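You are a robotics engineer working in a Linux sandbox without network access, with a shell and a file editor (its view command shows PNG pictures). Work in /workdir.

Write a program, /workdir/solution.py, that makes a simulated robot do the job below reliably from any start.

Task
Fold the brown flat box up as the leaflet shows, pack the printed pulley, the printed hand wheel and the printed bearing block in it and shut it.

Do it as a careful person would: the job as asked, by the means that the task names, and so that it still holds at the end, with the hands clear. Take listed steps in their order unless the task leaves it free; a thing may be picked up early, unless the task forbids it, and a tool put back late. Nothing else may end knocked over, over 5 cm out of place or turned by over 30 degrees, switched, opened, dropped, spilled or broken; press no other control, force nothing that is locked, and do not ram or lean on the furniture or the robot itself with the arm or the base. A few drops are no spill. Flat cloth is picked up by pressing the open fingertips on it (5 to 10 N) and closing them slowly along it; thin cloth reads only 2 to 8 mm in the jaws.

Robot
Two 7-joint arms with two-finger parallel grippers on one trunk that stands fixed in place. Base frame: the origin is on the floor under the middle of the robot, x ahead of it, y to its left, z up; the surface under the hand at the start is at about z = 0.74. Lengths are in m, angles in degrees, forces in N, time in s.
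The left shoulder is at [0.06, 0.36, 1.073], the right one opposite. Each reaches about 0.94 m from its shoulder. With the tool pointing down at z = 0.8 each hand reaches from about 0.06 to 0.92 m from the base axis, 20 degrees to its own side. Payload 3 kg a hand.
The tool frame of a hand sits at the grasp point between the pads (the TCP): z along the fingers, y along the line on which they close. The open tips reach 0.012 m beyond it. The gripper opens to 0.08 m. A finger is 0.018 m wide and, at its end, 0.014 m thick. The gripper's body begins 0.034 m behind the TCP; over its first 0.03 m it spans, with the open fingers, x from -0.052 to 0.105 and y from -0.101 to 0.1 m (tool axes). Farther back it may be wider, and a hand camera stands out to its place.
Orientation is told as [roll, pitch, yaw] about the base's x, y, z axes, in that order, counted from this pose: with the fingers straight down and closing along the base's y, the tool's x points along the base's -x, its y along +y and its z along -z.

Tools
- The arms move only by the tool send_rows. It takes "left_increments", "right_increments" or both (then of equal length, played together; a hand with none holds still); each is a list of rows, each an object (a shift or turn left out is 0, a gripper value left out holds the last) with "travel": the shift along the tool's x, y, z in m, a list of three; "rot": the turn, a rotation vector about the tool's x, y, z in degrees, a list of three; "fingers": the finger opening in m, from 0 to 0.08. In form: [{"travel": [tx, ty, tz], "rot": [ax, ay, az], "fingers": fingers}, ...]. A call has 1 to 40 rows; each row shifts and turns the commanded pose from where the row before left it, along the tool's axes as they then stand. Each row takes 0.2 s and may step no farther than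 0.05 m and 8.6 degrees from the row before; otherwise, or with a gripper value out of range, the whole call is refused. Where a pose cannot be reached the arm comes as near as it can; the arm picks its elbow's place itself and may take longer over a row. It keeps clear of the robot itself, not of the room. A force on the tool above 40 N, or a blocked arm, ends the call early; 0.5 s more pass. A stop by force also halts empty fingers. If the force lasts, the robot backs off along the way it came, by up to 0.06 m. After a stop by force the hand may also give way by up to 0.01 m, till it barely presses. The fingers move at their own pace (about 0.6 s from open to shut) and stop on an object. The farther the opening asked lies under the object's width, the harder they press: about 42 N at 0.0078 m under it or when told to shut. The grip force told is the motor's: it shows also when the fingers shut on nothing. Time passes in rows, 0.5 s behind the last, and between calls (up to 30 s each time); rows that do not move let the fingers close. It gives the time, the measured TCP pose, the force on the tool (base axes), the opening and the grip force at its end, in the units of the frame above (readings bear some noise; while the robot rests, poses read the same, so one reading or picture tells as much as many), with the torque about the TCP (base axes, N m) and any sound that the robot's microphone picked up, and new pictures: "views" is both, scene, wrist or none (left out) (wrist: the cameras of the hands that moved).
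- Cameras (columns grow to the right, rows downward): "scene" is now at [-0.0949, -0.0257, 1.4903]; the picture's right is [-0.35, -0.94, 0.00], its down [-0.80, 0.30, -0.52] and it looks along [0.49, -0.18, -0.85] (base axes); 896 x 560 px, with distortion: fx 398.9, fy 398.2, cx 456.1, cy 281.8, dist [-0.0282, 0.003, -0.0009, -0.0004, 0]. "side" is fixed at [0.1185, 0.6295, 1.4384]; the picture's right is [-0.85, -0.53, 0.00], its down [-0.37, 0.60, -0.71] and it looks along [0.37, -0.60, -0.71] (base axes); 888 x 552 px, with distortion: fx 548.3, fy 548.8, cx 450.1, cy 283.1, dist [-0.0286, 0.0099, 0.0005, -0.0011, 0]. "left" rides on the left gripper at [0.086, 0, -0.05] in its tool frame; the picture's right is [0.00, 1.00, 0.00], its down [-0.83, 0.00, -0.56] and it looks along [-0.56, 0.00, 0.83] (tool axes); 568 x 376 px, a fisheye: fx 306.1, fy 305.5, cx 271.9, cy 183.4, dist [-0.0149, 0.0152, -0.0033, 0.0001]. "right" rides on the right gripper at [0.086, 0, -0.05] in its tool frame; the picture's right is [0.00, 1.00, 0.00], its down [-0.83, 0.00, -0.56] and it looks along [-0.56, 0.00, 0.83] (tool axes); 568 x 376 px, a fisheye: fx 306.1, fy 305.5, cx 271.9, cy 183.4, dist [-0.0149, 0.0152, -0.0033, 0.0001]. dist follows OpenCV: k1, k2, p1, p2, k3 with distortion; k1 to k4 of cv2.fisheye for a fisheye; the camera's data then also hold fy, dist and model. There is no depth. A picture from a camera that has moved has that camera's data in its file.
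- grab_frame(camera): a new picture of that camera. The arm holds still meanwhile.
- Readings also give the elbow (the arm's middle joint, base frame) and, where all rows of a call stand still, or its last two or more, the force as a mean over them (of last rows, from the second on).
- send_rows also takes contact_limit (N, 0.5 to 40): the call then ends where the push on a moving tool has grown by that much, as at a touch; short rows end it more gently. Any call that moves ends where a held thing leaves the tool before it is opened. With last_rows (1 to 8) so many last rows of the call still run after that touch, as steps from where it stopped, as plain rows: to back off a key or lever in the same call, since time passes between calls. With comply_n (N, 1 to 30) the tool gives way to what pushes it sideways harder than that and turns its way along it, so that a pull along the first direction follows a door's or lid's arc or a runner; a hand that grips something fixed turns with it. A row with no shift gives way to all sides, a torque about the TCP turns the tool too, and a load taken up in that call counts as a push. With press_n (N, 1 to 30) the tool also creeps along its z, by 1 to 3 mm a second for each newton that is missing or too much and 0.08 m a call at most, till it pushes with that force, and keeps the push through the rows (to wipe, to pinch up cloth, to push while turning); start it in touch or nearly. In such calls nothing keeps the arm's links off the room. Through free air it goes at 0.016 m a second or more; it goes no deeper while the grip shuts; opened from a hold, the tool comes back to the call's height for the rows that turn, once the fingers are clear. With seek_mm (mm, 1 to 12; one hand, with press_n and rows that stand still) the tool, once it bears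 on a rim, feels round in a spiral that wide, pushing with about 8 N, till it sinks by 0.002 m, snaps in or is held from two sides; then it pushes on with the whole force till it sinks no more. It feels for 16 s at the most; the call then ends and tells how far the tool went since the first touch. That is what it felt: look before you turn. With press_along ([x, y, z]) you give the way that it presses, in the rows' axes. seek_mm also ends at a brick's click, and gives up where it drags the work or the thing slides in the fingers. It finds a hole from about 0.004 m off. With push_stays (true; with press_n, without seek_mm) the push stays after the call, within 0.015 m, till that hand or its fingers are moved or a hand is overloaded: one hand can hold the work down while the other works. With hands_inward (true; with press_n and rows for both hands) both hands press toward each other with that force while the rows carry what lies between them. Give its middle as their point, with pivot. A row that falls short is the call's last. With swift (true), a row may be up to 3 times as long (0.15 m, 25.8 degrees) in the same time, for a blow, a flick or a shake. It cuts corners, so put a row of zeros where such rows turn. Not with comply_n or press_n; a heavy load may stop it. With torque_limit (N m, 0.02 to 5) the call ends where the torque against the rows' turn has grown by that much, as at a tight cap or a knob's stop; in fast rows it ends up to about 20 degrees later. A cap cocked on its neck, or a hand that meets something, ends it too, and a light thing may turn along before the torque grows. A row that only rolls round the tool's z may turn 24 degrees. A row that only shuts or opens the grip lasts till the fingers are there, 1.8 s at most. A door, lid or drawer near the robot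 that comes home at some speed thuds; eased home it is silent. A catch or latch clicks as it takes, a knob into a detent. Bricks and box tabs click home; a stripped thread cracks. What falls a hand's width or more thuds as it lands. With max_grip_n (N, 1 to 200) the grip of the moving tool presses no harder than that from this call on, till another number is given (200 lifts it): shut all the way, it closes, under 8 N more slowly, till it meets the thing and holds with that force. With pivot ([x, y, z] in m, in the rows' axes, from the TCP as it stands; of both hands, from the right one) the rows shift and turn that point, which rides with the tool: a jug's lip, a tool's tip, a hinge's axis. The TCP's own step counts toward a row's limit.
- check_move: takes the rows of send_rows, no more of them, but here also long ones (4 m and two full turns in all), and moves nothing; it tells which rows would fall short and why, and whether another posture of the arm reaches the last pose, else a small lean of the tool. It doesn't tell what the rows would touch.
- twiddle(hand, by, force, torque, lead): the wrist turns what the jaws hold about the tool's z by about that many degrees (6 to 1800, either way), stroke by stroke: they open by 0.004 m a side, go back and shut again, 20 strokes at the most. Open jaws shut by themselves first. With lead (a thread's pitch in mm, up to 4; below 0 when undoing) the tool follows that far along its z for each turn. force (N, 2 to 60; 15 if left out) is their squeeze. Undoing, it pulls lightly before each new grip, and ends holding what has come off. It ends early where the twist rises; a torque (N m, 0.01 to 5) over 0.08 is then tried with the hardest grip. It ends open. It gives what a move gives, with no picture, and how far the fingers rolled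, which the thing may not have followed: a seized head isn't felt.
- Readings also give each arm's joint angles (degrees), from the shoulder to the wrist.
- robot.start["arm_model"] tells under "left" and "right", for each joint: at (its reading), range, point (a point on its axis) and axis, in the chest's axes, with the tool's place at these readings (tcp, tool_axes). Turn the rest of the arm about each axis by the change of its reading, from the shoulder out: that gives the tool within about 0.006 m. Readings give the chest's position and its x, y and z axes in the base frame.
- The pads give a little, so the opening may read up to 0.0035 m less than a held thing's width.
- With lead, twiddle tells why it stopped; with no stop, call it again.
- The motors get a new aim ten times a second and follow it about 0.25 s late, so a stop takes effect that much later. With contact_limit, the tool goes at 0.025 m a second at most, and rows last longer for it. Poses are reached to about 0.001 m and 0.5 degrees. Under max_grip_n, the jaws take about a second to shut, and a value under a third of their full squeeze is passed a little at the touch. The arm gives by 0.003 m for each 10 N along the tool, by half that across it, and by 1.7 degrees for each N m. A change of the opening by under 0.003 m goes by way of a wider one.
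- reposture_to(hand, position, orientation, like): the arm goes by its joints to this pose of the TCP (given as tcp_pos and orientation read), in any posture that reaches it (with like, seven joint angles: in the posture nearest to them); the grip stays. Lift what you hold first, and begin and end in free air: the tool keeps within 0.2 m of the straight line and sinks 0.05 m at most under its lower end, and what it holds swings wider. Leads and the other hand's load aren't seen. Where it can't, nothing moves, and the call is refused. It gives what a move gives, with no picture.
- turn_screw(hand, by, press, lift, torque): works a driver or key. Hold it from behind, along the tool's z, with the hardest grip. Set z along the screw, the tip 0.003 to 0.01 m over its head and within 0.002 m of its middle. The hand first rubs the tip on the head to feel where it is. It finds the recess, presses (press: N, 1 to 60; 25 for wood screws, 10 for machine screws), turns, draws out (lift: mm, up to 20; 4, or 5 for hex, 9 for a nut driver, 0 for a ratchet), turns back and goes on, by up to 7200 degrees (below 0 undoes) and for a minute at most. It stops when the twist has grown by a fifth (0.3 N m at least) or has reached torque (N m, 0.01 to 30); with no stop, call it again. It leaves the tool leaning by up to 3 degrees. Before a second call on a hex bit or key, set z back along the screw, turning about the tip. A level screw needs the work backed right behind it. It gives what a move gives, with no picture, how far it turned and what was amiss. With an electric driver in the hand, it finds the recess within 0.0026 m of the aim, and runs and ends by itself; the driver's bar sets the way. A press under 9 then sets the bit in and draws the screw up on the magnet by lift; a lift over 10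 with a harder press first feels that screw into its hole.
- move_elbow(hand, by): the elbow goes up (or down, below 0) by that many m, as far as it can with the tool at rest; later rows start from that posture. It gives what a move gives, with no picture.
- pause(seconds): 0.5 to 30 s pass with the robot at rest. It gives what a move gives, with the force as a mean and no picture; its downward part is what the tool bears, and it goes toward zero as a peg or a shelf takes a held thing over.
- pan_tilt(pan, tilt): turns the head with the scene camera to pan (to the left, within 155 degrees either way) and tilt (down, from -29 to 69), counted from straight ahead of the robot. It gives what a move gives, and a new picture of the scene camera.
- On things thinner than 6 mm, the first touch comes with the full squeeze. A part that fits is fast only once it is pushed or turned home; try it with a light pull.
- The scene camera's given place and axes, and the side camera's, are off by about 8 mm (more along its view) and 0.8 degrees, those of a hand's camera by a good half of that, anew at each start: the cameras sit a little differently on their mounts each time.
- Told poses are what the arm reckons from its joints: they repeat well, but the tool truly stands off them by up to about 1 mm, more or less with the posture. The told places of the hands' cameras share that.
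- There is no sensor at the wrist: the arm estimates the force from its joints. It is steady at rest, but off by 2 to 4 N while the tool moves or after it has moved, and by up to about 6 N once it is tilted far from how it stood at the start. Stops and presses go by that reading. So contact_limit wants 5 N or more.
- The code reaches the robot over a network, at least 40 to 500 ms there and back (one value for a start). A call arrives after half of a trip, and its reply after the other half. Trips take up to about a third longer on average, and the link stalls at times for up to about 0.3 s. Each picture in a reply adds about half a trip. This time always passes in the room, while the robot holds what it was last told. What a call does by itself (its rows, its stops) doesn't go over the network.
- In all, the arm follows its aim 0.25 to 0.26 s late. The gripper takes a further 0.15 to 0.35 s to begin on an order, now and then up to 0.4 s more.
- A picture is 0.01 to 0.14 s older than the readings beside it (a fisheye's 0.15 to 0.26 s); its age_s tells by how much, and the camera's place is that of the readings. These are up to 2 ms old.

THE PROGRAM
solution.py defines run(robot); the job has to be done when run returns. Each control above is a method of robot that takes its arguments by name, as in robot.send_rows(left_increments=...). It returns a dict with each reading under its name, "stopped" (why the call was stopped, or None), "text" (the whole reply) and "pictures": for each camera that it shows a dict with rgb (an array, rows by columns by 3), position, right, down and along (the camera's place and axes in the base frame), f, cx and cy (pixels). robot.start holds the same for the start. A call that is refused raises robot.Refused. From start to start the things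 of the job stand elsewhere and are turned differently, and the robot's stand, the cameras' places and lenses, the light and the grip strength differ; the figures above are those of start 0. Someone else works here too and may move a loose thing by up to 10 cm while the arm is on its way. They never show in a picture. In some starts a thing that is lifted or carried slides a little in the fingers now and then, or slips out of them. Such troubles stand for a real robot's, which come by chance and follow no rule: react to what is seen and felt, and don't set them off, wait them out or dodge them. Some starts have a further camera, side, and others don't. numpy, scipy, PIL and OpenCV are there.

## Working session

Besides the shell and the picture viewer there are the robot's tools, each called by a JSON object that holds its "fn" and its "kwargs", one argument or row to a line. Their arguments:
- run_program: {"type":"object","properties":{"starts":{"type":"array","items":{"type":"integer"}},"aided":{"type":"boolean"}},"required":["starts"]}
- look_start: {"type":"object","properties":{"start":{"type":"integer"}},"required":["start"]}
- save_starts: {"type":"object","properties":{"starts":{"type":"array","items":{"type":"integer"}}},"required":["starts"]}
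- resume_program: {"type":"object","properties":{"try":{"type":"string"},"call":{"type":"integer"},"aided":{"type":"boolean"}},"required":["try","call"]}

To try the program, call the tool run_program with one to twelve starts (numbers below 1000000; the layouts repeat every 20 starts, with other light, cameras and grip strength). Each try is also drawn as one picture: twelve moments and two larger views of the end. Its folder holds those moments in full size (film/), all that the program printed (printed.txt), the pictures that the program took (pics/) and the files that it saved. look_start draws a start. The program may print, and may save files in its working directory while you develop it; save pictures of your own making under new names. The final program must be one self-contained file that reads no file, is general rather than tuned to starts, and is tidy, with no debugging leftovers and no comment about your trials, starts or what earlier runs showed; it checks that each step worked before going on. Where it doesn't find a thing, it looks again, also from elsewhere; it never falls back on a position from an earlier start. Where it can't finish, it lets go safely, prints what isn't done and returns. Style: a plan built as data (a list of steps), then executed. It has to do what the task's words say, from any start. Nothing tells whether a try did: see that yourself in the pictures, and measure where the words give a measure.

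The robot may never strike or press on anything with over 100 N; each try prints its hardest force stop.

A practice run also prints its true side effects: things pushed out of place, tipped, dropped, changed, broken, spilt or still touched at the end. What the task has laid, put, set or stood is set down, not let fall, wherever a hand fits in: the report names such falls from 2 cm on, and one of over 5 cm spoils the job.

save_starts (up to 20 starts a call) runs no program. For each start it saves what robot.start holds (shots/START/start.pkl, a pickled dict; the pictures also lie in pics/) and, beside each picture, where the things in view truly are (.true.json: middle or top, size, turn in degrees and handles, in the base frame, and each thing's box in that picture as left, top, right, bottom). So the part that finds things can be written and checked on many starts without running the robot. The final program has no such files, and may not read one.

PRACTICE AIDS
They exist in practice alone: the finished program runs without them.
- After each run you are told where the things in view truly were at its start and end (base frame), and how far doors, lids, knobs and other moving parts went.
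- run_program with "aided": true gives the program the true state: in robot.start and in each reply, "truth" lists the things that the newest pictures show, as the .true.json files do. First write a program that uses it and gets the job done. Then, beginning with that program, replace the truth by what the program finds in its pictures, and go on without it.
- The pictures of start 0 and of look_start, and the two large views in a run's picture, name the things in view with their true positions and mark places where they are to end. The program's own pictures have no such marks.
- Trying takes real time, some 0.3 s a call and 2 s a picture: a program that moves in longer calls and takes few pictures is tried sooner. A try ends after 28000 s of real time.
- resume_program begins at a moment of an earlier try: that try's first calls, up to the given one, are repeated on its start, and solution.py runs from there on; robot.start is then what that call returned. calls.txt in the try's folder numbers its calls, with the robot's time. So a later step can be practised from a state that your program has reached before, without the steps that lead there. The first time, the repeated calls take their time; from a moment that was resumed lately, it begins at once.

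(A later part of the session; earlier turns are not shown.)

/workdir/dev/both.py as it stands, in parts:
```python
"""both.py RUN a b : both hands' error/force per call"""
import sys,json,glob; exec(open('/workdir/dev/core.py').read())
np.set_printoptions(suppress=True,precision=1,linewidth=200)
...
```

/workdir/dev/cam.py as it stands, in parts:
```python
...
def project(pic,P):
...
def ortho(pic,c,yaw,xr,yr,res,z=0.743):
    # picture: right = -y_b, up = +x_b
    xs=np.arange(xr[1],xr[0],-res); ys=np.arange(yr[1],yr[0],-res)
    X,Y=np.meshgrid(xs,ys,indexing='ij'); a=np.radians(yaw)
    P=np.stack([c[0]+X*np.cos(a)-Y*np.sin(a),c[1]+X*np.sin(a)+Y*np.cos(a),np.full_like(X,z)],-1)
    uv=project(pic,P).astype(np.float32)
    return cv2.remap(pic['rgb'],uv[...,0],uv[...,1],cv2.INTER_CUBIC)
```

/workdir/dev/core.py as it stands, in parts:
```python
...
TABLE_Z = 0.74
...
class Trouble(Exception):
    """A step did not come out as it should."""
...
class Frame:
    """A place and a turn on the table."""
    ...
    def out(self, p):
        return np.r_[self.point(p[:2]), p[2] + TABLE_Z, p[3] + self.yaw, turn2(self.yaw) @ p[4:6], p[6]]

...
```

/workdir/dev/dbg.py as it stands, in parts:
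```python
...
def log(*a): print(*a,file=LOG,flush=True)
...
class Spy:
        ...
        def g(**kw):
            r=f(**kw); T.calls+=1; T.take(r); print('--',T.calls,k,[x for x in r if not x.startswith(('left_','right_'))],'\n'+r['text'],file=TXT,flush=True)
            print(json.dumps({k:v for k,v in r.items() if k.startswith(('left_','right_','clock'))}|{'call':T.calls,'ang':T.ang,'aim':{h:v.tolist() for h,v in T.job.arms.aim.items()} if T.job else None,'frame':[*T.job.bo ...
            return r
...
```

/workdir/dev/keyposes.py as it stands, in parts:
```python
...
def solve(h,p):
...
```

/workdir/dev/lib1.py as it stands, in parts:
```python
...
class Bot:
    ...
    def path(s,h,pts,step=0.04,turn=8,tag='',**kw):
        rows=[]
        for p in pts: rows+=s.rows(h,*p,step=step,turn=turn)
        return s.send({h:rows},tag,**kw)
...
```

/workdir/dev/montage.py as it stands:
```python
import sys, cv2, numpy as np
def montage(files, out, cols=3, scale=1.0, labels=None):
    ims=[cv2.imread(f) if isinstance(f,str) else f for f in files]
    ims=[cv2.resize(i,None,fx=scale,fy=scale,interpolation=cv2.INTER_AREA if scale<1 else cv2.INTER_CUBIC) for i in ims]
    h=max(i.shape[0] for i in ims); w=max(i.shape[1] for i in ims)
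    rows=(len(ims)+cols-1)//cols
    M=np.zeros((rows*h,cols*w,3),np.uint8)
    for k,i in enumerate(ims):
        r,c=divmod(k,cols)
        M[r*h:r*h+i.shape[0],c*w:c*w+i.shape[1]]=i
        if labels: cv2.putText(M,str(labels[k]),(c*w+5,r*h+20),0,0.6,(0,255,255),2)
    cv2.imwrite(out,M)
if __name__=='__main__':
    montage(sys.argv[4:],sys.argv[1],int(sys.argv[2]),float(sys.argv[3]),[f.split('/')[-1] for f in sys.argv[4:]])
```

```bash
cd /workdir; python3 - <<'P'
import json,glob,numpy as np,pickle
for n in range(20):
    T={}
    for f in glob.glob(f'shots/{n}/pics/*.true.json'):
        for t in json.load(open(f))['things']: T[t['name']]=t
    b=T['brown flat box']; s='%2d box(%.2f %.2f %3.0f)'%(n,*b['centre'][:2],b['yaw'])
    for k,m in (('printed pulley','P'),('printed hand wheel','W'),('printed bearing block','B'),('box leaflet','L'),('cloth tray','T')):
        t=T.get(k)
        s+=' %s(%.2f %.2f%s)'%(m,*t['centre'][:2],' %4.0f'%t['yaw'] if m in'BL' else '') if t else ' %s-'%m
    st=pickle.load(open(f'shots/{n}/start.pkl','rb'))
    print(s,[k for k in T if not k.startswith(('brown','printed','box leaf','cloth tray'))])
print([k for k in st]); print({k:v for k,v in st['pictures']['scene'].items() if k!='rgb'})
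P
python3 dev/montage.py dev/m0.png 4 0.5 $(for n in $(seq 0 19); do echo shots/$n/pics/000_scene.png; done)
```

```text
 0 box(0.35 0.00   2) P(0.53 -0.24) W(0.55 -0.13) B(0.33 -0.26  156) L(0.74 0.06 -101) T(0.50 -0.51) []
 1 box(0.53 0.08  32) P(0.72 -0.21) W(0.57 -0.24) B(0.54 -0.16   73) L- T(0.65 -0.46) []
 2 box(0.47 0.12  25) P(0.41 -0.15) W(0.56 -0.13) B(0.70 -0.12   -3) L- T(0.60 -0.36) []
 3 box(0.40 0.12   6) P(0.31 -0.06) W(0.35 -0.17) B(0.58 -0.11  -42) L(0.76 0.16  -93) T(0.55 -0.36) []
 4 box(0.52 0.10  -8) P(0.40 -0.26) W(0.51 -0.19) B(0.72 -0.09   88) L- T(0.60 -0.46) []
 5 box(0.56 0.12   6) P(0.66 -0.20) W(0.56 -0.20) B(0.43 -0.11  -19) L(0.88 0.14  -80) T- []
 6 box(0.47 0.16  23) P(0.47 -0.10) W(0.62 -0.12) B(0.38 -0.17  -99) L(0.75 0.26  -84) T(0.55 -0.41) []
 7 box(0.40 0.26   2) P(0.32 -0.15) W(0.40 -0.07) B(0.50 -0.02  -43) L(0.70 0.28  -88) T- []
 8 box(0.47 0.15  -4) P(0.32 -0.02) W(0.45 -0.10) B(0.61 -0.07 -101) L(0.74 0.33  -91) T(0.55 -0.36) []
 9 box(0.42 0.12  10) P(0.61 -0.10) W(0.49 -0.20) B(0.67 -0.01  104) L(0.77 0.29 -107) T(0.55 -0.36) []
10 box(0.46 0.22 -20) P(0.37 -0.08) W(0.64 -0.06) B(0.51 -0.04  -58) L(0.84 0.23  -85) T(0.55 -0.36) []
11 box(0.50 0.07  23) P(0.50 -0.21) W(0.64 -0.23) B(0.63 -0.16  180) L- T(0.60 -0.46) []
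12 box(0.41 0.18  12) P(0.36 -0.19) W(0.46 -0.19) B(0.55 -0.09  -57) L(0.81 0.20  -82) T(0.55 -0.41) []
13 box(0.58 0.02 -14) P(0.43 -0.23) W(0.54 -0.25) B(0.73 -0.23   48) L(0.88 0.11  -92) T(0.65 -0.46) []
14 box(0.51 0.09  19) P(0.40 -0.14) W(0.51 -0.17) B(0.64 -0.16  139) L- T(0.55 -0.41) []
15 box(0.53 0.22  29) P(0.45 -0.06) W(0.53 -0.15) B(0.61 -0.09  -23) L- T(0.65 -0.36) []
16 box(0.44 0.07  -8) P(0.60 -0.20) W(0.49 -0.21) B(0.36 -0.19   83) L(0.82 0.06  -99) T(0.55 -0.46) []
17 box(0.54 0.05  -6) P(0.49 -0.20) W(0.33 -0.04) B(0.32 -0.22 -141) L(0.82 0.16  -97) T(0.55 -0.41) []
18 box(0.40 0.24   6) P(0.56 -0.14) W(0.37 -0.09) B(0.33 -0.18   -1) L- T- []
19 box(0.47 0.15   4) P(0.41 -0.11) W(0.66 -0.16) B(0.67 -0.05  145) L(0.80 0.34  -90) T(0.60 -0.36) []
['stopped', 'text', 'clock', 'left_tcp_pos', 'left_orientation', 'left_ft_force', 'left_ft_torque', 'left_gripper_width', 'left_grasp_force', 'left_joint angles', 'left_elbow', 'right_tcp_pos', 'right_orientation', 'right_ft_force', 'right_ft_torque', 'right_gripper_width', 'right_grasp_force', 'right_joint angles', 'right_elbow', 'chest position', 'chest axes', 'head pan, tilt', 'pictures', 'arm_model']
{'position': array([-0.0815,  0.0035,  1.5005]), 'right': array([ 0.0426, -0.9991,  0.    ]), 'down': array([-0.7775, -0.0332, -0.628 ]), 'along': array([ 0.6274,  0.0268, -0.7782]), 'f': 419.7, 'cx': 456.1, 'cy': 281.8, 'fy': 418.9, 'dist': array([-0.0282,  0.003 , -0.0009, -0.0004,  0.    ]), 'model': 'radial', 'age_s': 0.079}
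```

View /workdir/dev/m0.png

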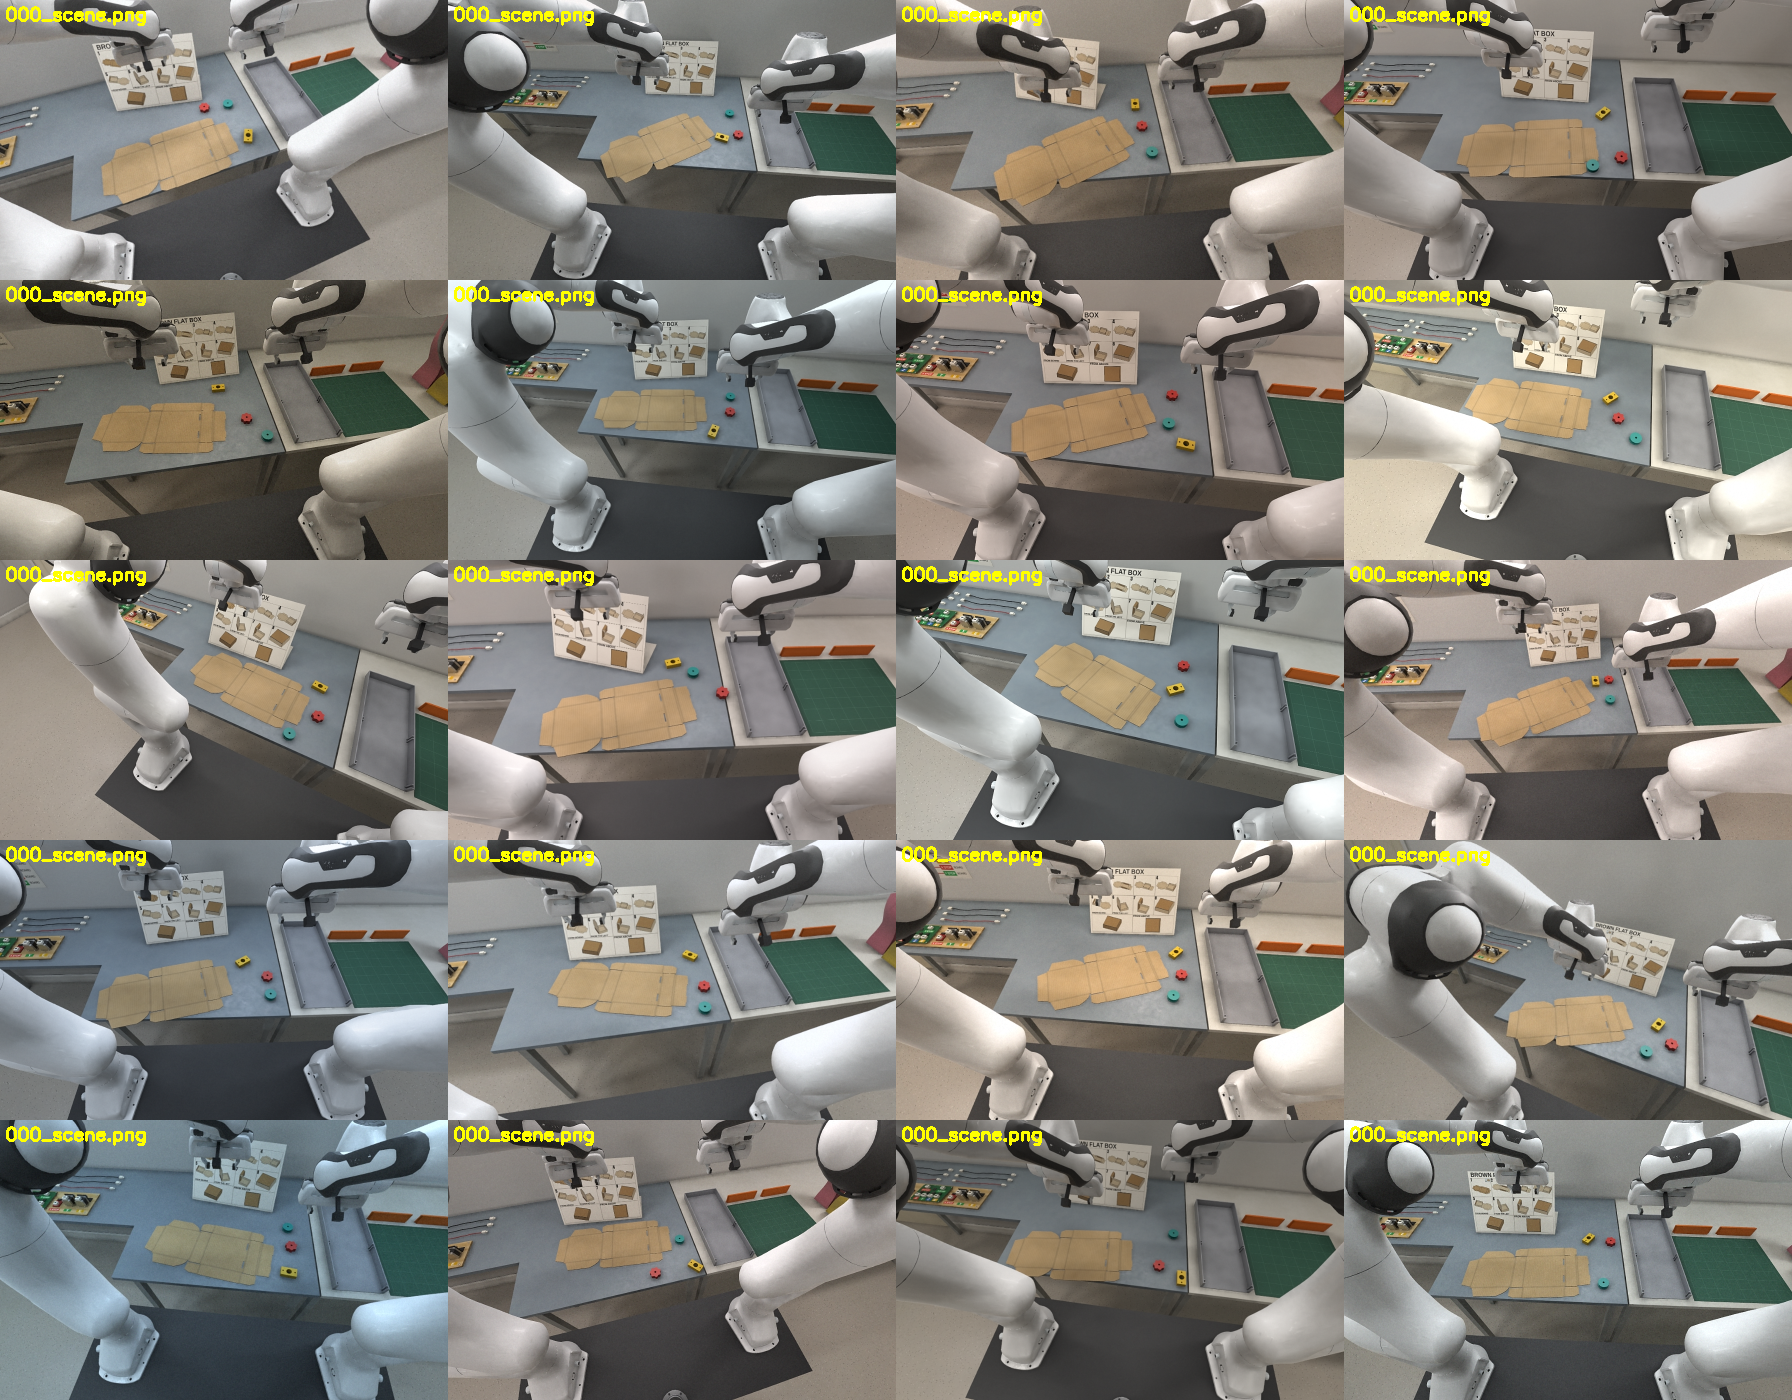

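```bash
cd /workdir
python3 - <<'P'
import json,glob,numpy as np,pickle,sys
sys.path.insert(0,'dev'); from cam import *
T={}
for f in glob.glob('shots/0/pics/*.true.json'):
    for t in json.load(open(f))['things']: T[t['name']]=t
for k,t in T.items(): print(k,{a:b for a,b in t.items() if a in('size','foot_top_z')})
# mean panel middles in the box frame
acc={}
for n in range(20):
    T={}
    for f in glob.glob(f'shots/{n}/pics/*.true.json'):
        for t in json.load(open(f))['things']: T[t['name']]=t
    b=T['brown flat box']; c=np.array(b['centre'][:2])
    d=np.array(T['brown flat box lid flap']['centre'][:2])-T['brown flat box inner wall']['centre'][:2] if 'brown flat box lid flap' in T and 'brown flat box inner wall' in T else None
    if d is None: continue
    a=np.arctan2(-d[0],d[1]); R=np.array([[np.cos(a),-np.sin(a)],[np.sin(a),np.cos(a)]])
    for k,t in T.items():
        if k.startswith('brown') and 'centre' in t: acc.setdefault(k,[]).append((np.array(t['centre'][:2])-c)@R)
    st=pickle.load(open(f'shots/{n}/start.pkl','rb')); s='%2d z%s'%(n,b['foot_top_z'])
    for cam in('scene',):
        pic=st['pictures'][cam]
        def col(P):
            u=project(pic,P).round().astype(int); p=pic['rgb'][u[1]-1:u[1]+2,u[0]-1:u[0]+2].reshape(-1,3).mean(0)+1; return p
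        tb=col(np.r_[c+R@[.15,-.17],.74]); 
        s+=' tab%s'%tb.round()
        for nm,P in (('card',np.r_[c,.743]),('P',np.array(T['printed pulley']['centre'])+[0,.014,.01]),('W',np.array(T['printed hand wheel']['centre'])+[0,.014,.01]),('floor',[.15,0.0,.74])):
            q=np.log(col(P)/tb); s+=' %s(%.2f %.2f %.2f)'%(nm,q[0]-q[2],q[1]-q[2],q[1])
    print(s,np.round(st['head pan, tilt']))
for k,v in acc.items(): print(k,np.round(np.mean(v,0)*1000,1),len(v))
P
```

```text
brown flat box {'size': [0.173, 0.183, 0.003], 'foot_top_z': [0.74, 0.743]}
printed pulley {'size': [0.048, 0.048, 0.02], 'foot_top_z': [0.74, 0.76]}
brown flat box inside {'size': [0.146, 0.146]}
printed hand wheel {'size': [0.05, 0.049, 0.02], 'foot_top_z': [0.74, 0.76]}
printed bearing block {'size': [0.064, 0.036, 0.02], 'foot_top_z': [0.74, 0.76]}
box leaflet {'size': [0.42, 0.193, 0.265], 'foot_top_z': [0.74, 1.005]}
brown flat box right side {}
brown flat box right back ear {}
cloth tray {'size': [0.2, 0.5, 0.04], 'foot_top_z': [0.74, 0.78]}
brown flat box right front ear {}
brown flat box inner wall {}
brown flat box right lid wing {}
brown flat box back wall {}
brown flat box wall top {}
brown flat box front wall {}
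brown flat box lid {}
```

```bash
cd /workdir; cat > dev/shots.py <<'P'
import json,glob,pickle
def things(n):
    T={}
    for f in glob.glob(f'/workdir/shots/{n}/pics/*.true.json'):
        for t in json.load(open(f))['things']: T[t['name']]=t
    return T
def start(n): return pickle.load(open(f'/workdir/shots/{n}/start.pkl','rb'))
P
python3 - <<'P'
import numpy as np,sys
sys.path.insert(0,'dev'); from cam import *; from shots import *
acc={}
for n in range(20):
    T=things(n); b=T['brown flat box']; c=np.array(b['centre'][:2]); a=np.radians(b['yaw']); R=np.array([[np.cos(a),-np.sin(a)],[np.sin(a),np.cos(a)]])
    for k,t in T.items():
        if k.startswith('brown') and 'centre' in t: acc.setdefault(k,[]).append((np.array(t['centre'][:2])-c)@R)
    st=start(n); s='%2d z%s'%(n,b['foot_top_z'][0]); pic=st['pictures']['scene']
    def col(P):
        u=project(pic,P).round().astype(int); return pic['rgb'][u[1]-1:u[1]+2,u[0]-1:u[0]+2].reshape(-1,3).mean(0)+1
    tb=col(np.r_[c+R@[.18,-.1],.74]); s+=' tab%s'%tb.round()
    for nm,P in (('card',np.r_[c,.743]),('floor',[.2,0.0,.74])):
        q=np.log(col(P)/tb); s+=' %s(%.2f %.2f %.2f)'%(nm,q[0]-q[2],q[1]-q[2],q[1])
    print(s,np.round(st['head pan, tilt']),round(pic['f']))
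for k,v in acc.items(): print(k,np.round(np.mean(v,0)*1000,1),len(v))
from montage import montage
import cv2
ims=[ortho(start(n)['pictures']['scene'],(0,0),0,(.1,1.0),(-.55,.75),.003,.74)[...,::-1].copy() for n in range(20)]
montage(ims,'dev/m0.png',4,1.0,list(range(20)))
P
```

```text
 0 z0.74 tab[151. 158. 168.] card(0.53 0.33 0.11) floor(0.31 0.18 -0.68) [-20.  59.] 399
 1 z0.74 tab[128. 140. 149.] card(0.56 0.34 0.16) floor(0.29 0.15 -0.62) [ 4. 52.] 389
 2 z0.74 tab[113. 113. 112.] card(0.57 0.36 0.27) floor(0.29 0.16 -0.35) [-4. 53.] 451
 3 z0.74 tab[125. 128. 131.] card(0.53 0.32 0.12) floor(0.28 0.16 -0.52) [ 4. 56.] 436
 4 z0.74 tab[118. 116. 105.] card(0.49 0.30 0.14) floor(0.17 0.09 -0.49) [-9. 50.] 436
 5 z0.74 tab[108. 121. 130.] card(0.59 0.36 0.19) floor(0.29 0.15 -0.58) [ 6. 53.] 388
 6 z0.74 tab[123. 105.  89.] card(0.26 0.19 0.29) floor(-0.04 -0.03 -0.38) [ 7. 54.] 465
 7 z0.74 tab[157. 163. 163.] card(0.55 0.34 0.10) floor(0.24 0.14 -0.46) [12. 58.] 410
 8 z0.74 tab[123. 131. 137.] card(0.57 0.33 0.19) floor(0.28 0.15 -0.60) [28. 56.] 419
 9 z0.74 tab[130. 134. 140.] card(0.57 0.34 0.19) floor(0.30 0.16 -0.56) [-3. 53.] 486
10 z0.74 tab[128. 140. 148.] card(0.57 0.34 0.21) floor(0.24 0.13 -0.57) [14. 55.] 466
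11 z0.74 tab[138. 139. 142.] card(0.58 0.35 0.15) floor(0.30 0.17 -0.38) [-2. 52.] 388
12 z0.74 tab[109. 126. 142.] card(0.60 0.35 0.06) floor(0.27 0.15 -0.67) [-2. 55.] 416
13 z0.74 tab[138. 149. 158.] card(0.56 0.33 0.11) floor(0.29 0.15 -0.48) [-10.  48.] 472
14 z0.74 tab[154. 157. 155.] card(0.56 0.33 0.14) floor(0.29 0.15 -0.61) [ 5. 54.] 442
15 z0.74 tab[143. 152. 156.] card(0.54 0.32 0.13) floor(0.22 0.13 -0.70) [23. 41.] 422
16 z0.74 tab[ 92. 117. 138.] card(0.61 0.36 0.15) floor(0.31 0.16 -0.50) [ 6. 56.] 422
17 z0.74 tab[114. 119. 124.] card(0.58 0.35 0.20) floor(0.31 0.17 -0.48) [-15.  57.] 381
18 z0.74 tab[114. 120. 122.] card(0.57 0.34 0.09) floor(0.25 0.13 -0.60) [ 9. 57.] 402
19 z0.74 tab[123. 134. 142.] card(0.58 0.36 0.10) floor(0.26 0.14 -0.62) [ 2. 51.] 420
brown flat box [0. 0.] 20
brown flat box right side [112.3  -0.2] 20
brown flat box right back ear [112.2 116.5] 20
brown flat box right front ear [ 111.9 -117.6] 14
brown flat box inner wall [ 1.000e-01 -1.746e+02] 11
brown flat box right lid wing [102.3 232.4] 18
brown flat box back wall [  0.3 117.2] 20
brown flat box wall top [  -0.  -146.3] 15
brown flat box front wall [-1.000e-01 -1.173e+02] 15
brown flat box lid [  0.4 229.2] 17
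brown flat box left front ear [-111.8 -117.3] 9
brown flat box left back ear [-111.9  117.1] 13
brown flat box left side [-1.12e+02  1.00e-01] 11
brown flat box lid flap [  1.2 336.4] 3
brown flat box left lid wing [-101.4  232.8] 4
```

View /workdir/dev/m0.png

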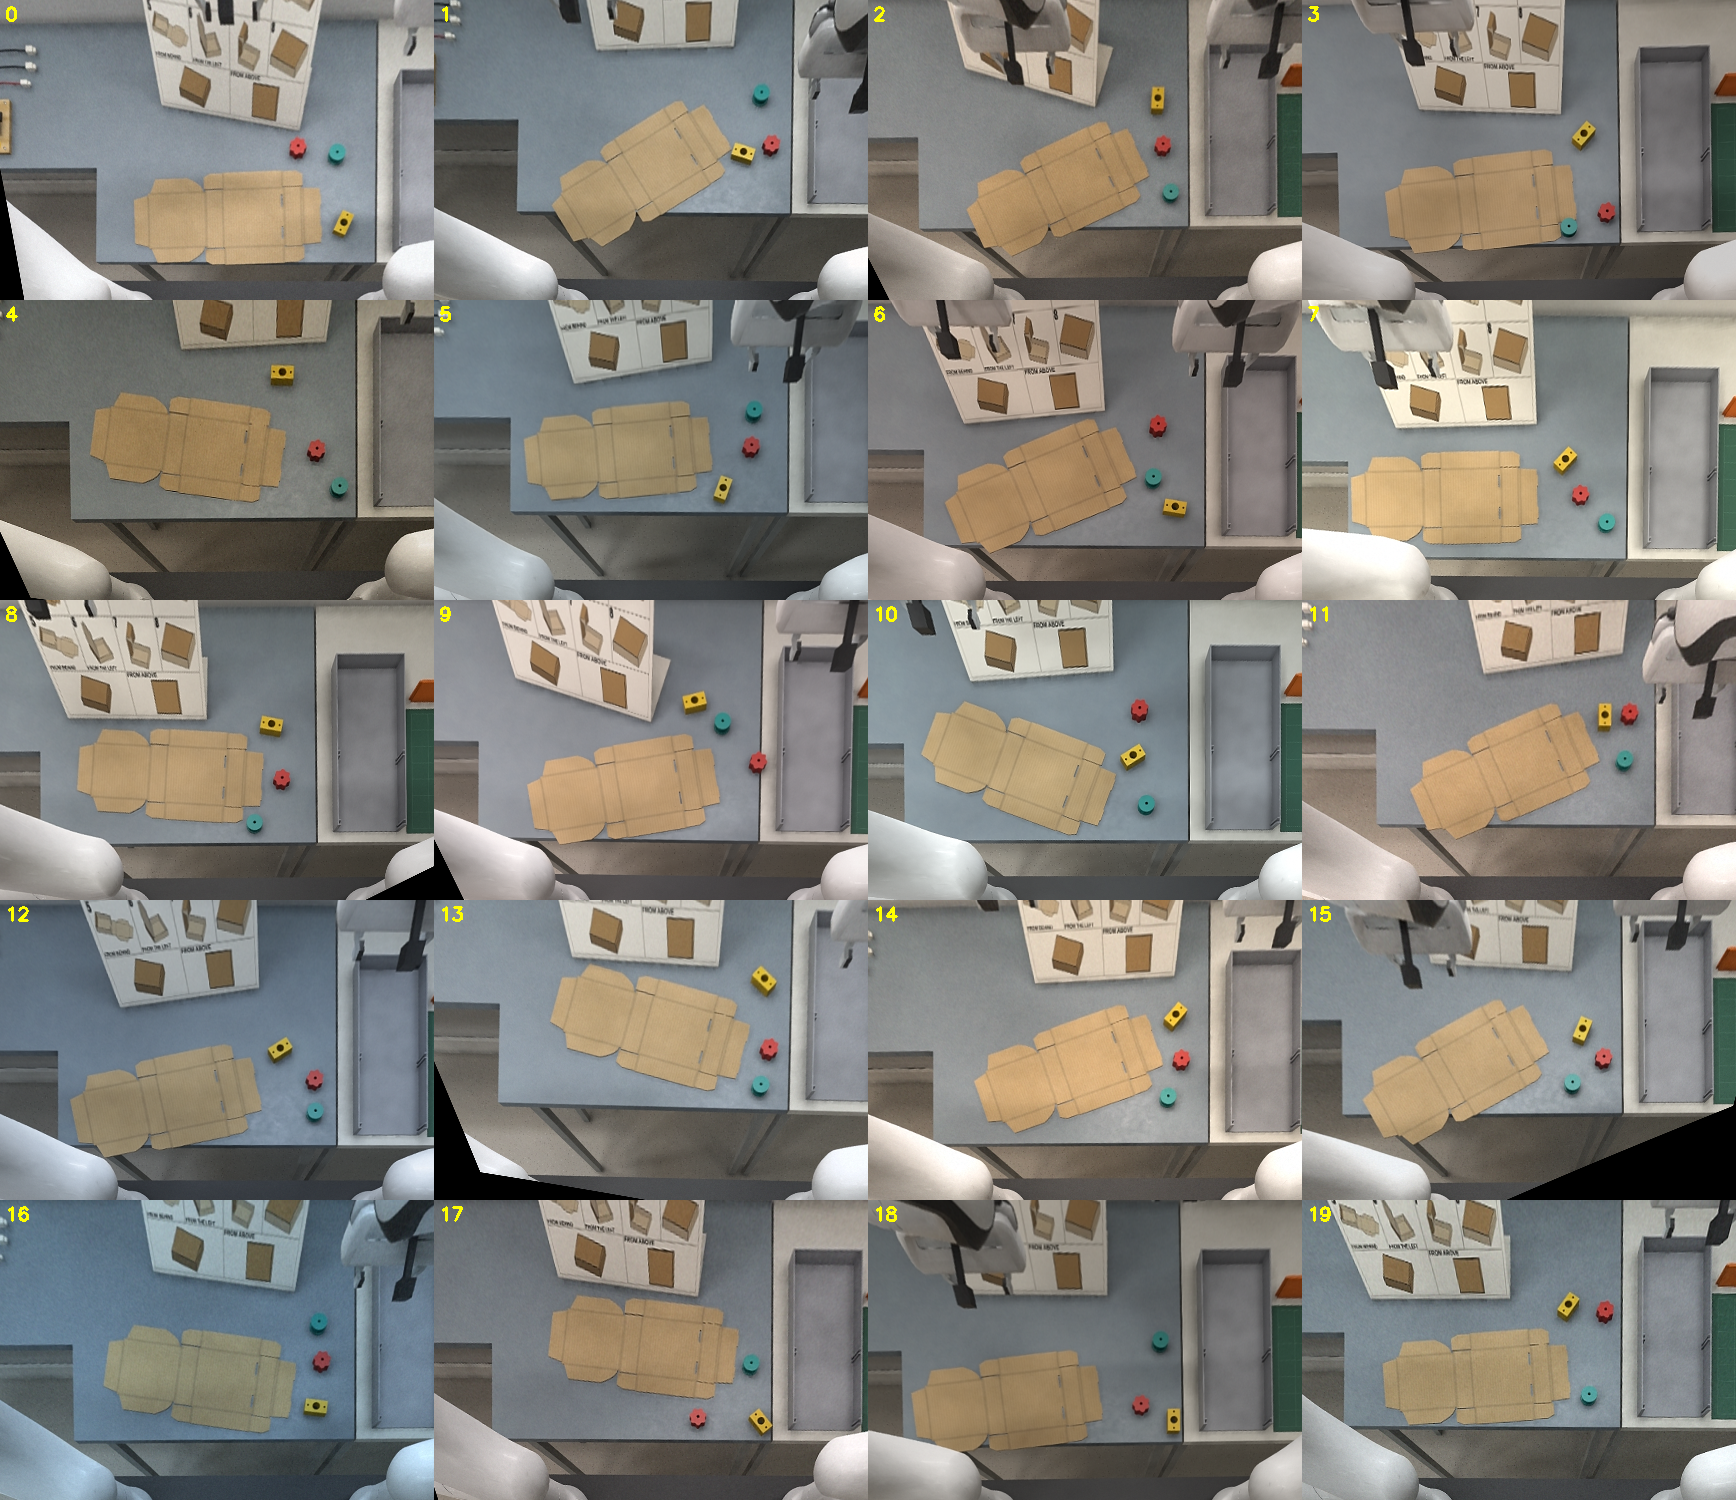

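```bash
cd /workdir; cat > dev/vision.py <<'P'


# ---------------------------------------------------------------- the box
# Its own frame: the origin is the middle of its floor, y points to the lid's end, x away from the robot.

CARD = 0.003
WALL = 0.0525                               # height of the creases on top of the walls
SIDE_X, SIDE_Y, SIDE_L = 0.0866, 0.0883, 0.0514
END_Y, LID_Y, ROLL_Y = 0.0916, 0.1426, 0.1495
FRONT_L = 0.107                             # front wall, wall top and inner wall in a row
WING_X, WING_L = 0.082, 0.043
FLAP_Y, FLAP_L = 0.3157, 0.0423


def strip(half, y0, y1, half1=None):
    return [(-half, y0), (half, y0), (half1 or half, y1), (-(half1 or half), y1)]


def panel_table():
    """Name -> (parent, a point of the crease, outward direction, outline), all in the flat blank."""
    panels = {'floor': (None, None, None, strip(SIDE_X, -END_Y, END_Y)),
              'front': ('floor', (0, -END_Y), (0, -1), strip(0.084, -END_Y, -LID_Y)),
              'top': ('front', (0, -LID_Y), (0, -1), strip(0.084, -LID_Y, -ROLL_Y)),
              'inner': ('top', (0, -ROLL_Y), (0, -1), strip(0.082, -ROLL_Y, -0.1985)),
              'back': ('floor', (0, END_Y), (0, 1), strip(0.084, END_Y, LID_Y)),
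              'lid': ('back', (0, LID_Y), (0, 1), strip(WING_X, LID_Y, FLAP_Y)),
              'flap': ('lid', (0, FLAP_Y), (0, 1), strip(0.077, FLAP_Y, FLAP_Y + FLAP_L, 0.065))}
    side = [(SIDE_X, -SIDE_Y), (SIDE_X + SIDE_L, -SIDE_Y), (SIDE_X + SIDE_L, SIDE_Y), (SIDE_X, SIDE_Y)]
    ear = [(0.0895, SIDE_Y), (0.136, SIDE_Y), (0.136, 0.128), (0.126, 0.1465), (0.0895, 0.1465)]
    wing = [(WING_X, 0.148), (0.092, 0.151), (0.102, 0.158), (0.111, 0.168), (0.119, 0.181), (WING_X + WING_L, 0.197),
            (WING_X + WING_L, 0.293), (WING_X, 0.309)]
    for where, sx in (('near', -1), ('far', 1)):
        panels[where + ' side'] = ('floor', (sx * SIDE_X, 0), (sx, 0), [(sx * x, y) for x, y in side])
        panels[where + ' wing'] = ('lid', (sx * WING_X, 0), (sx, 0), [(sx * x, y) for x, y in wing])
        for end, sy in (('front', -1), ('back', 1)):
            panels[f'{where} {end} ear'] = (where + ' side', (0, sy * SIDE_Y), (0, sy), [(sx * x, sy * y) for x, y in ear])
    return panels


PANELS = panel_table()


def along_outline(outline, gap=0.004):
    """Points on the two faces of a panel along its outline."""
    corners = np.array(outline + outline[:1], float)
    flat = np.vstack([np.linspace(a, b, max(1, round(np.linalg.norm(b - a) / gap)), endpoint=False)
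                      for a, b in zip(corners, corners[1:])])
    return np.stack([np.c_[flat, np.full(len(flat), z)] for z in (0, CARD)])


RIMS = {name: along_outline(panel[3]) for name, panel in PANELS.items()}


def folded(box, angles):
    """The outlines of all panels in the base frame: name -> [face, point, xyz]."""
    places, rims = {None: (Rotation.from_euler('z', box.yaw, degrees=True).as_matrix(), np.r_[box.xy, TABLE_Z])}, {}
    for name, (parent, crease, outward, _) in PANELS.items():
        R, t = places[parent]
        if angles.get(name):
            Q = Rotation.from_rotvec(np.array([outward[1], -outward[0], 0]) * angles[name], degrees=True).as_matrix()
            pivot = np.r_[crease, CARD / 2]
            R, t = R @ Q, t + R @ (pivot - Q @ pivot)
        places[name] = R, t
        rims[name] = RIMS[name] @ R.T + t
    return rims


# ---------------------------------------------------------------- pictures

MOUNT_SPREAD = {'scene': np.r_[0.008, 0.008, 0.014, np.radians([0.8] * 3)],
                'right': np.r_[[0.005] * 3, np.radians([0.5] * 3)]}


class Picture:
    """A picture with its camera. Colours are told against the table's, which takes the light's cast out."""

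    def __init__(self, camera, data, mounts, around):
        self.camera, self.data, self.mounts = camera, data, mounts
        self.shape = data['rgb'].shape[:2]
        light = np.log(cv2.GaussianBlur(data['rgb'].astype(np.float32), (0, 0), 0.6) + 4)
        self.colour = np.dstack([light[..., 0] - light[..., 2], light[..., 1] - light[..., 2], light[..., 1]])
        near = self.flatten(self.colour, Grid(np.add(around, -0.3), np.add(around, 0.3), 0.006)).reshape(-1, 3)
        near = near[np.isfinite(near[:, 0])]
        if len(near) < 200:
            raise Trouble('the table is out of view')
        table = near[near[:, 0] < np.percentile(near[:, 0], 25)]
        for _ in range(3):
            table = near[(np.abs(near - np.median(table, axis=0)) < [0.07, 0.05, 0.4]).all(axis=1)]
        self.colour -= np.median(table, axis=0)

    def project(self, points, mount=None):
        data, mount = self.data, self.mounts[self.camera] if mount is None else mount
        seen = (points - data['position']) @ np.array([data['right'], data['down'], data['along']]).T
        x, y, z = np.moveaxis((seen - mount[:3]) @ Rotation.from_rotvec(mount[3:]).as_matrix(), -1, 0)
        k = data['dist']
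        if data['model'] == 'fisheye':
            r = np.hypot(x, y) + 1e-9
            t = np.minimum(np.arctan2(r, z), 1.5)
            scale = t * np.polyval([k[3], k[2], k[1], k[0], 1], t * t) / r
            u, v = x * scale, y * scale
        else:
            a, b = x / np.maximum(z, 0.05), y / np.maximum(z, 0.05)
            r2 = np.minimum(a * a + b * b, 4)
            scale = np.polyval([k[4], k[1], k[0], 1], r2)
            u = a * scale + 2 * k[2] * a * b + k[3] * (r2 + 2 * a * a)
            v = b * scale + k[2] * (r2 + 2 * b * b) + 2 * k[3] * a * b
        return np.stack([data['f'] * u + data['cx'], data['fy'] * v + data['cy']], axis=-1)

    @staticmethod
    def sample(layer, pixels, outside=np.nan):
        pixels = pixels.astype(np.float32)
        return cv2.remap(layer, pixels[..., 0], pixels[..., 1], cv2.INTER_LINEAR, borderValue=(outside,) * 3)

    def flatten(self, layer, grid, z=0.0):
        """A layer of the picture as seen from straight above, on a level at this height."""
        return self.sample(layer, self.project(np.dstack([grid.xy, np.full(grid.xy.shape[:2], TABLE_Z + z)])))

    def cardness(self):
        """From -1 on the table to 1 on card; 0 on what is too gaudy for either."""
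        warm, green = self.colour[..., 0], self.colour[..., 1]
        return np.clip(warm / 0.15 - 2.3, -1, 1) * (np.abs(green - 0.6 * warm) < 0.2) * (warm < 1.3)

    def cover(self, rims):
        """Where the panels hide the table."""
        mask = np.zeros(self.shape, np.uint8)
        for rim in rims.values():
            faces = np.round(self.project(rim) * 16).astype(np.int32)
            for outline in (faces[0], faces[1], faces.mean(axis=0).astype(np.int32)):
                cv2.fillPoly(mask, [outline], 1, shift=4)
        return mask.astype(np.float32)

    def edges(self, rims, search):
        """Measures the edge of the card wherever the model has one against the table.

        Gives the model's points (as indices), the outward directions, the measured places along these, and how
        many points were tried."""
        points = np.concatenate(list(rims.values()), axis=1)
        ahead = np.concatenate([np.roll(rim, -1, axis=1) for rim in rims.values()], axis=1)
        faces = self.project(points)
        tangent = self.project(ahead[0]) - faces[0]
        length = np.linalg.norm(tangent, axis=1)
        index = np.tile(np.flatnonzero(length > 0.6), 2)
        tangent = tangent[index] / length[index, None]
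        normal = tangent[:, ::-1] * [1, -1] * np.repeat([1, -1], len(index) // 2)[:, None]
        face = (((faces[1] - faces[0])[index] * normal).sum(axis=1) > 0).astype(int)
        pixel = faces[face, index]
        beyond = pixel[:, None] + normal[:, None] * np.array([1.8, 3.5, 6])[:, None]
        free = (self.sample(self.cover(rims), beyond, 1) < 0.25).all(axis=1)
        index, face, pixel, normal, tangent = (a[free] for a in (index, face, pixel, normal, tangent))
        if not len(index):
            return (face, index), normal, np.zeros(0), 0
        distance = np.linalg.norm(points[0].mean(axis=0) - self.data['position'])
        reach = max(2, round(search * self.data['f'] / distance))
        steps = np.arange(-2 * reach - 7, 2 * reach + 8) / 2
        line = pixel[:, None] + normal[:, None] * steps[:, None]
        warm = np.mean([self.sample(self.colour[..., 0], line + tangent[:, None] * s) for s in (-1, 0, 1)], axis=0)
        windows = np.lib.stride_tricks.sliding_window_view(np.clip(np.nan_to_num(warm, nan=0.3), -0.1, 0.65), 15, axis=1)
        inside, outside = windows[..., :4].mean(axis=2), windows[..., -4:].mean(axis=2)
        best = (windows[..., :7].mean(axis=2) - windows[..., -7:].mean(axis=2)).argmax(axis=1)
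        rows = np.arange(len(best))
        inside, outside, window = inside[rows, best], outside[rows, best], windows[rows, best]
        share = (window[:, 3:-3] - outside[:, None]) / np.maximum(inside - outside, 0.1)[:, None]
        offset = steps[best + 7] + (share.sum(axis=1) - 4.5) / 2
        good = (inside > 0.4) & (outside < 0.16) & (np.abs(offset) < reach + 1)
        return (face[good], index[good]), normal[good], ((pixel * normal).sum(axis=1) + offset)[good], len(good)


class Grid:
    """Squares on the table: rows run along x, columns along y."""

    def __init__(self, low, high, size):
        self.size = size
        self.x, self.y = (np.arange(a, b, size) for a, b in zip(low, high))
        self.xy = np.stack(np.meshgrid(self.x, self.y, indexing='ij'), axis=-1)


def search_box(picture, angles):
    """Where on the whole table the box's shape covers the most card."""
    grid = Grid((-0.2, -0.8), (1.3, 1.0), 0.006)
    card = np.nan_to_num(picture.flatten(picture.cardness(), grid))
    half, best = 64, (-np.inf, None)
    for yaw in range(-180, 180, 4):
        shape = np.zeros((2 * half + 1,) * 2, np.uint8)
        for rim in folded(Frame(0, 0, yaw), angles).values():
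            cv2.fillPoly(shape, [np.round(rim[0, :, 1::-1] / grid.size + half).astype(np.int32)], 1)
        weights = 2.0 * shape - cv2.dilate(shape, np.ones((7, 7), np.uint8))
        _, score, _, (column, row) = cv2.minMaxLoc(cv2.matchTemplate(card, weights.astype(np.float32), cv2.TM_CCORR))
        if score > best[0]:
            best = score, Frame(*grid.xy[row + half, column + half], yaw)
    return best[1]


def scan_angle(pictures, box, angles, name):
    """The angle of one panel at which the box covers the most card and the least table."""
    cards = [picture.cardness() for picture in pictures]

    def score(angle):
        rims = folded(box, {**angles, name: angle})
        return sum((picture.cover(rims) * card).sum() for picture, card in zip(pictures, cards))

    return float(max(range(0, 111, 5), key=score))


def fit_box(pictures, box, angles, loose, calibrate=False, searches=(0.02, 0.012, 0.006, 0.003, 0.003)):
    """Fits the box's place and the angles in `loose` (name -> spread) to the edges of the card.

    With `calibrate` it also corrects the cameras' mounts. Gives the place, the angles and the share of the
    outline that was found where the fit has it."""
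    cameras = sorted({picture.camera for picture in pictures}) if calibrate else []
    mounts = pictures[0].mounts
    values = np.concatenate([box.xy, [box.yaw], [angles.get(name, 0) for name in loose]] + [mounts[c] for c in cameras])
    prior = np.r_[values[:3 + len(loose)], np.zeros(6 * len(cameras))]
    spread = np.concatenate([[0.05, 0.05, 10], list(loose.values())] + [MOUNT_SPREAD[c] for c in cameras])

    def unpack(v):
        return Frame(*v[:3]), {**angles, **dict(zip(loose, v[3:]))}, {**mounts, **dict(zip(cameras, v[3 + len(loose):].reshape(-1, 6)))}

    def misfit(v):
        place, bent, mount = unpack(v)
        points = np.concatenate(list(folded(place, bent).values()), axis=1)
        return np.concatenate([(picture.project(points[index], mount[picture.camera]) * normal).sum(axis=1) - edge
                               for picture, (index, normal, edge, _) in zip(pictures, found)])

    for search in searches:
        found = [picture.edges(folded(*unpack(values)[:2]), search) for picture in pictures]
        errors = misfit(values)
        slopes = np.stack([(misfit(values + 0.01 * step) - errors) / 0.01 for step in np.diag(spread)], axis=1)
        change = np.zeros(len(values))
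        for scale in (4, 2, 1):
            weights = 0.3 / (1 + ((errors + slopes @ change) / (scale * (0.3 + 100 * search))) ** 2)
            change = -np.linalg.solve(slopes.T * weights @ slopes + np.eye(len(values)),
                                      slopes.T * weights @ errors + (values - prior) / spread)
        values = values + change * spread
        mounts.update(unpack(values)[2])
    share = (np.abs(misfit(values)) < 1.2).sum() / max(1, sum(f[3] for f in found))
    return *unpack(values)[:2], share
P
cat > dev/vis.py <<'P'
"""offline helpers"""
import sys,pickle,glob,json,time; sys.path.insert(0,'/workdir/dev')
exec(open('/workdir/dev/core.py').read()+open('/workdir/dev/vision.py').read())
from shots import *
from montage import montage
def load(f):
    p=pickle.load(open(f,'rb')); return (p,None) if isinstance(p,dict) else p
def draw(pic,box,angles,scale=2,search=0.003,crop=True):
    im=cv2.resize(pic.data['rgb'][...,::-1],None,fx=scale,fy=scale,interpolation=cv2.INTER_CUBIC); rims=folded(box,angles)
    for r in rims.values():
        for u in pic.project(r[1]): cv2.circle(im,tuple(np.round((u+.5)*scale-.5).astype(int)),0,(255,0,0),-1)
    idx,n,e,_=pic.edges(rims,search); P=np.concatenate(list(rims.values()),1); u=pic.project(P[idx]); d=e-(u*n).sum(1)
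    for q,dd in zip(u+n*d[:,None],d): cv2.circle(im,tuple(np.round((q+.5)*scale-.5).astype(int)),1,(0,255,0) if abs(dd)<1.2 else (0,0,255),-1)
    if crop:
        a=pic.project(P[0]); lo=np.maximum(a.min(0)-25,0)*scale; hi=(a.max(0)+25)*scale; im=im[int(lo[1]):int(hi[1]),int(lo[0]):int(hi[0])]
    return im
def new_mounts(): return {'scene':np.zeros(6),'right':np.zeros(6),'left':np.zeros(6)}
MOUNT_SPREAD['left']=MOUNT_SPREAD['right']
def fm(m): return '[%s | %s]'%(' '.join('%.1f'%x for x in m[:3]*1000),' '.join('%.2f'%x for x in np.degrees(m[3:])))
P
cat > /tmp/t1.py <<'P'
exec(open('/workdir/dev/vis.py').read())
for n in range(20):
    t0=time.time(); M=new_mounts(); pic=Picture('scene',start(n)['pictures']['scene'],M,(.5,.1)); b=things(n)['brown flat box']
    f=search_box(pic,{}); g,_,s=fit_box([pic],f,{},{}); h,_,s2=fit_box([pic],g,{},{},True)
    print(n,np.round((f.xy-b['centre'][:2])*1000),f.yaw-b['yaw'],np.round((g.xy-b['centre'][:2])*1000,1),round(g.yaw-b['yaw'],1),'%.2f %.2f'%(s,s2),fm(M['scene']),'%.1fs'%(time.time()-t0))
P
python3 /tmp/t1.py
```

```text
0 [ -6. -17.] -2.0 [ -5.4 -14.3] 0.0 0.76 0.79 [0.2 0.9 4.1 | 0.08 -0.59 0.38] 0.2s
1 [-11. -18.] 0.0 [-12.  -14.9] 0.5 0.45 0.71 [0.2 -1.0 -6.8 | 0.79 -0.58 0.47] 0.2s
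2 [ -6. -13.] -1.0 [-10.7  -7.9] 0.4 0.42 0.73 [0.3 -3.8 -18.1 | 0.45 -0.54 0.41] 0.2s
3 [-1. 12.] 2.0 [-1.2 11.9] 0.8 0.69 0.76 [0.1 1.9 8.2 | 0.16 -0.24 0.17] 0.2s
4 [32.  2.] 0.0 [31.6 11.2] 0.0 0.46 0.98 [-0.5 3.5 14.3 | -0.34 0.26 -0.26] 0.2s
5 [-5. -6.] -2.0 [-4.5 -4.3] -0.7 0.97 0.99 [0.0 0.5 0.8 | 0.52 -0.01 0.01] 0.2s
6 [-1.  2.] 1.0 [-5.3  3.4] -0.7 0.87 0.93 [-0.1 3.1 11.8 | 0.72 0.08 -0.07] 0.2s
7 [  8. -14.] -2.0 [  9.4 -15.4] -0.9 0.93 0.94 [-0.1 -0.4 -2.4 | 0.06 0.16 -0.11] 0.2s
8 [-2.  7.] 0.0 [0.1 9. ] 0.7 0.52 0.99 [-0.2 -0.3 -3.2 | 0.63 0.45 -0.32] 0.2s
9 [ 17. -11.] -2.0 [ 14.6 -12.1] -0.6 0.82 0.92 [-0.0 1.4 5.9 | -0.05 -0.07 0.05] 0.2s
10 [16.  8.] 0.0 [13.   3.6] -0.3 0.65 0.99 [-0.2 1.3 6.7 | -0.27 0.59 -0.44] 0.2s
11 [10. -1.] 1.0 [8.7 0. ] 0.4 0.85 0.85 [0.0 -0.0 -0.5 | 0.16 -0.01 0.01] 0.2s
12 [-1.  1.] 0.0 [-4.4 -1.2] -0.3 0.82 0.83 [0.0 1.0 3.1 | 0.58 -0.01 -0.00] 0.2s
13 [23. 10.] -2.0 [19.3 19.2] -1.5 0.44 0.98 [-0.7 7.9 27.3 | 0.18 0.58 -0.62] 0.2s
14 [  0. -14.] 1.0 [  1.3 -13.6] 0.5 0.71 0.98 [0.3 -0.3 -2.3 | 0.43 -0.69 0.54] 0.2s
15 [-13.  -1.] -1.0 [-9.5  1.2] 0.2 0.74 0.74 [-0.0 2.9 6.9 | 0.48 0.05 -0.06] 0.1s
16 [19.  3.] 0.0 [15.1  0.6] -0.1 0.88 0.99 [-0.0 0.9 5.2 | -0.24 0.03 -0.02] 0.2s
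17 [15. -1.] -2.0 [12.8 -3.3] -0.8 0.98 0.98 [-0.2 0.4 1.0 | 0.36 0.40 -0.29] 0.1s
18 [ 2. 20.] 2.0 [ 0.1 18.6] 1.0 0.75 0.76 [-0.1 0.5 1.9 | 0.28 0.22 -0.15] 0.1s
19 [2. 0.] 0.0 [1.2 0.6] 0.3 0.90 0.99 [0.0 0.0 -1.3 | 0.58 0.01 -0.01] 0.1s
```

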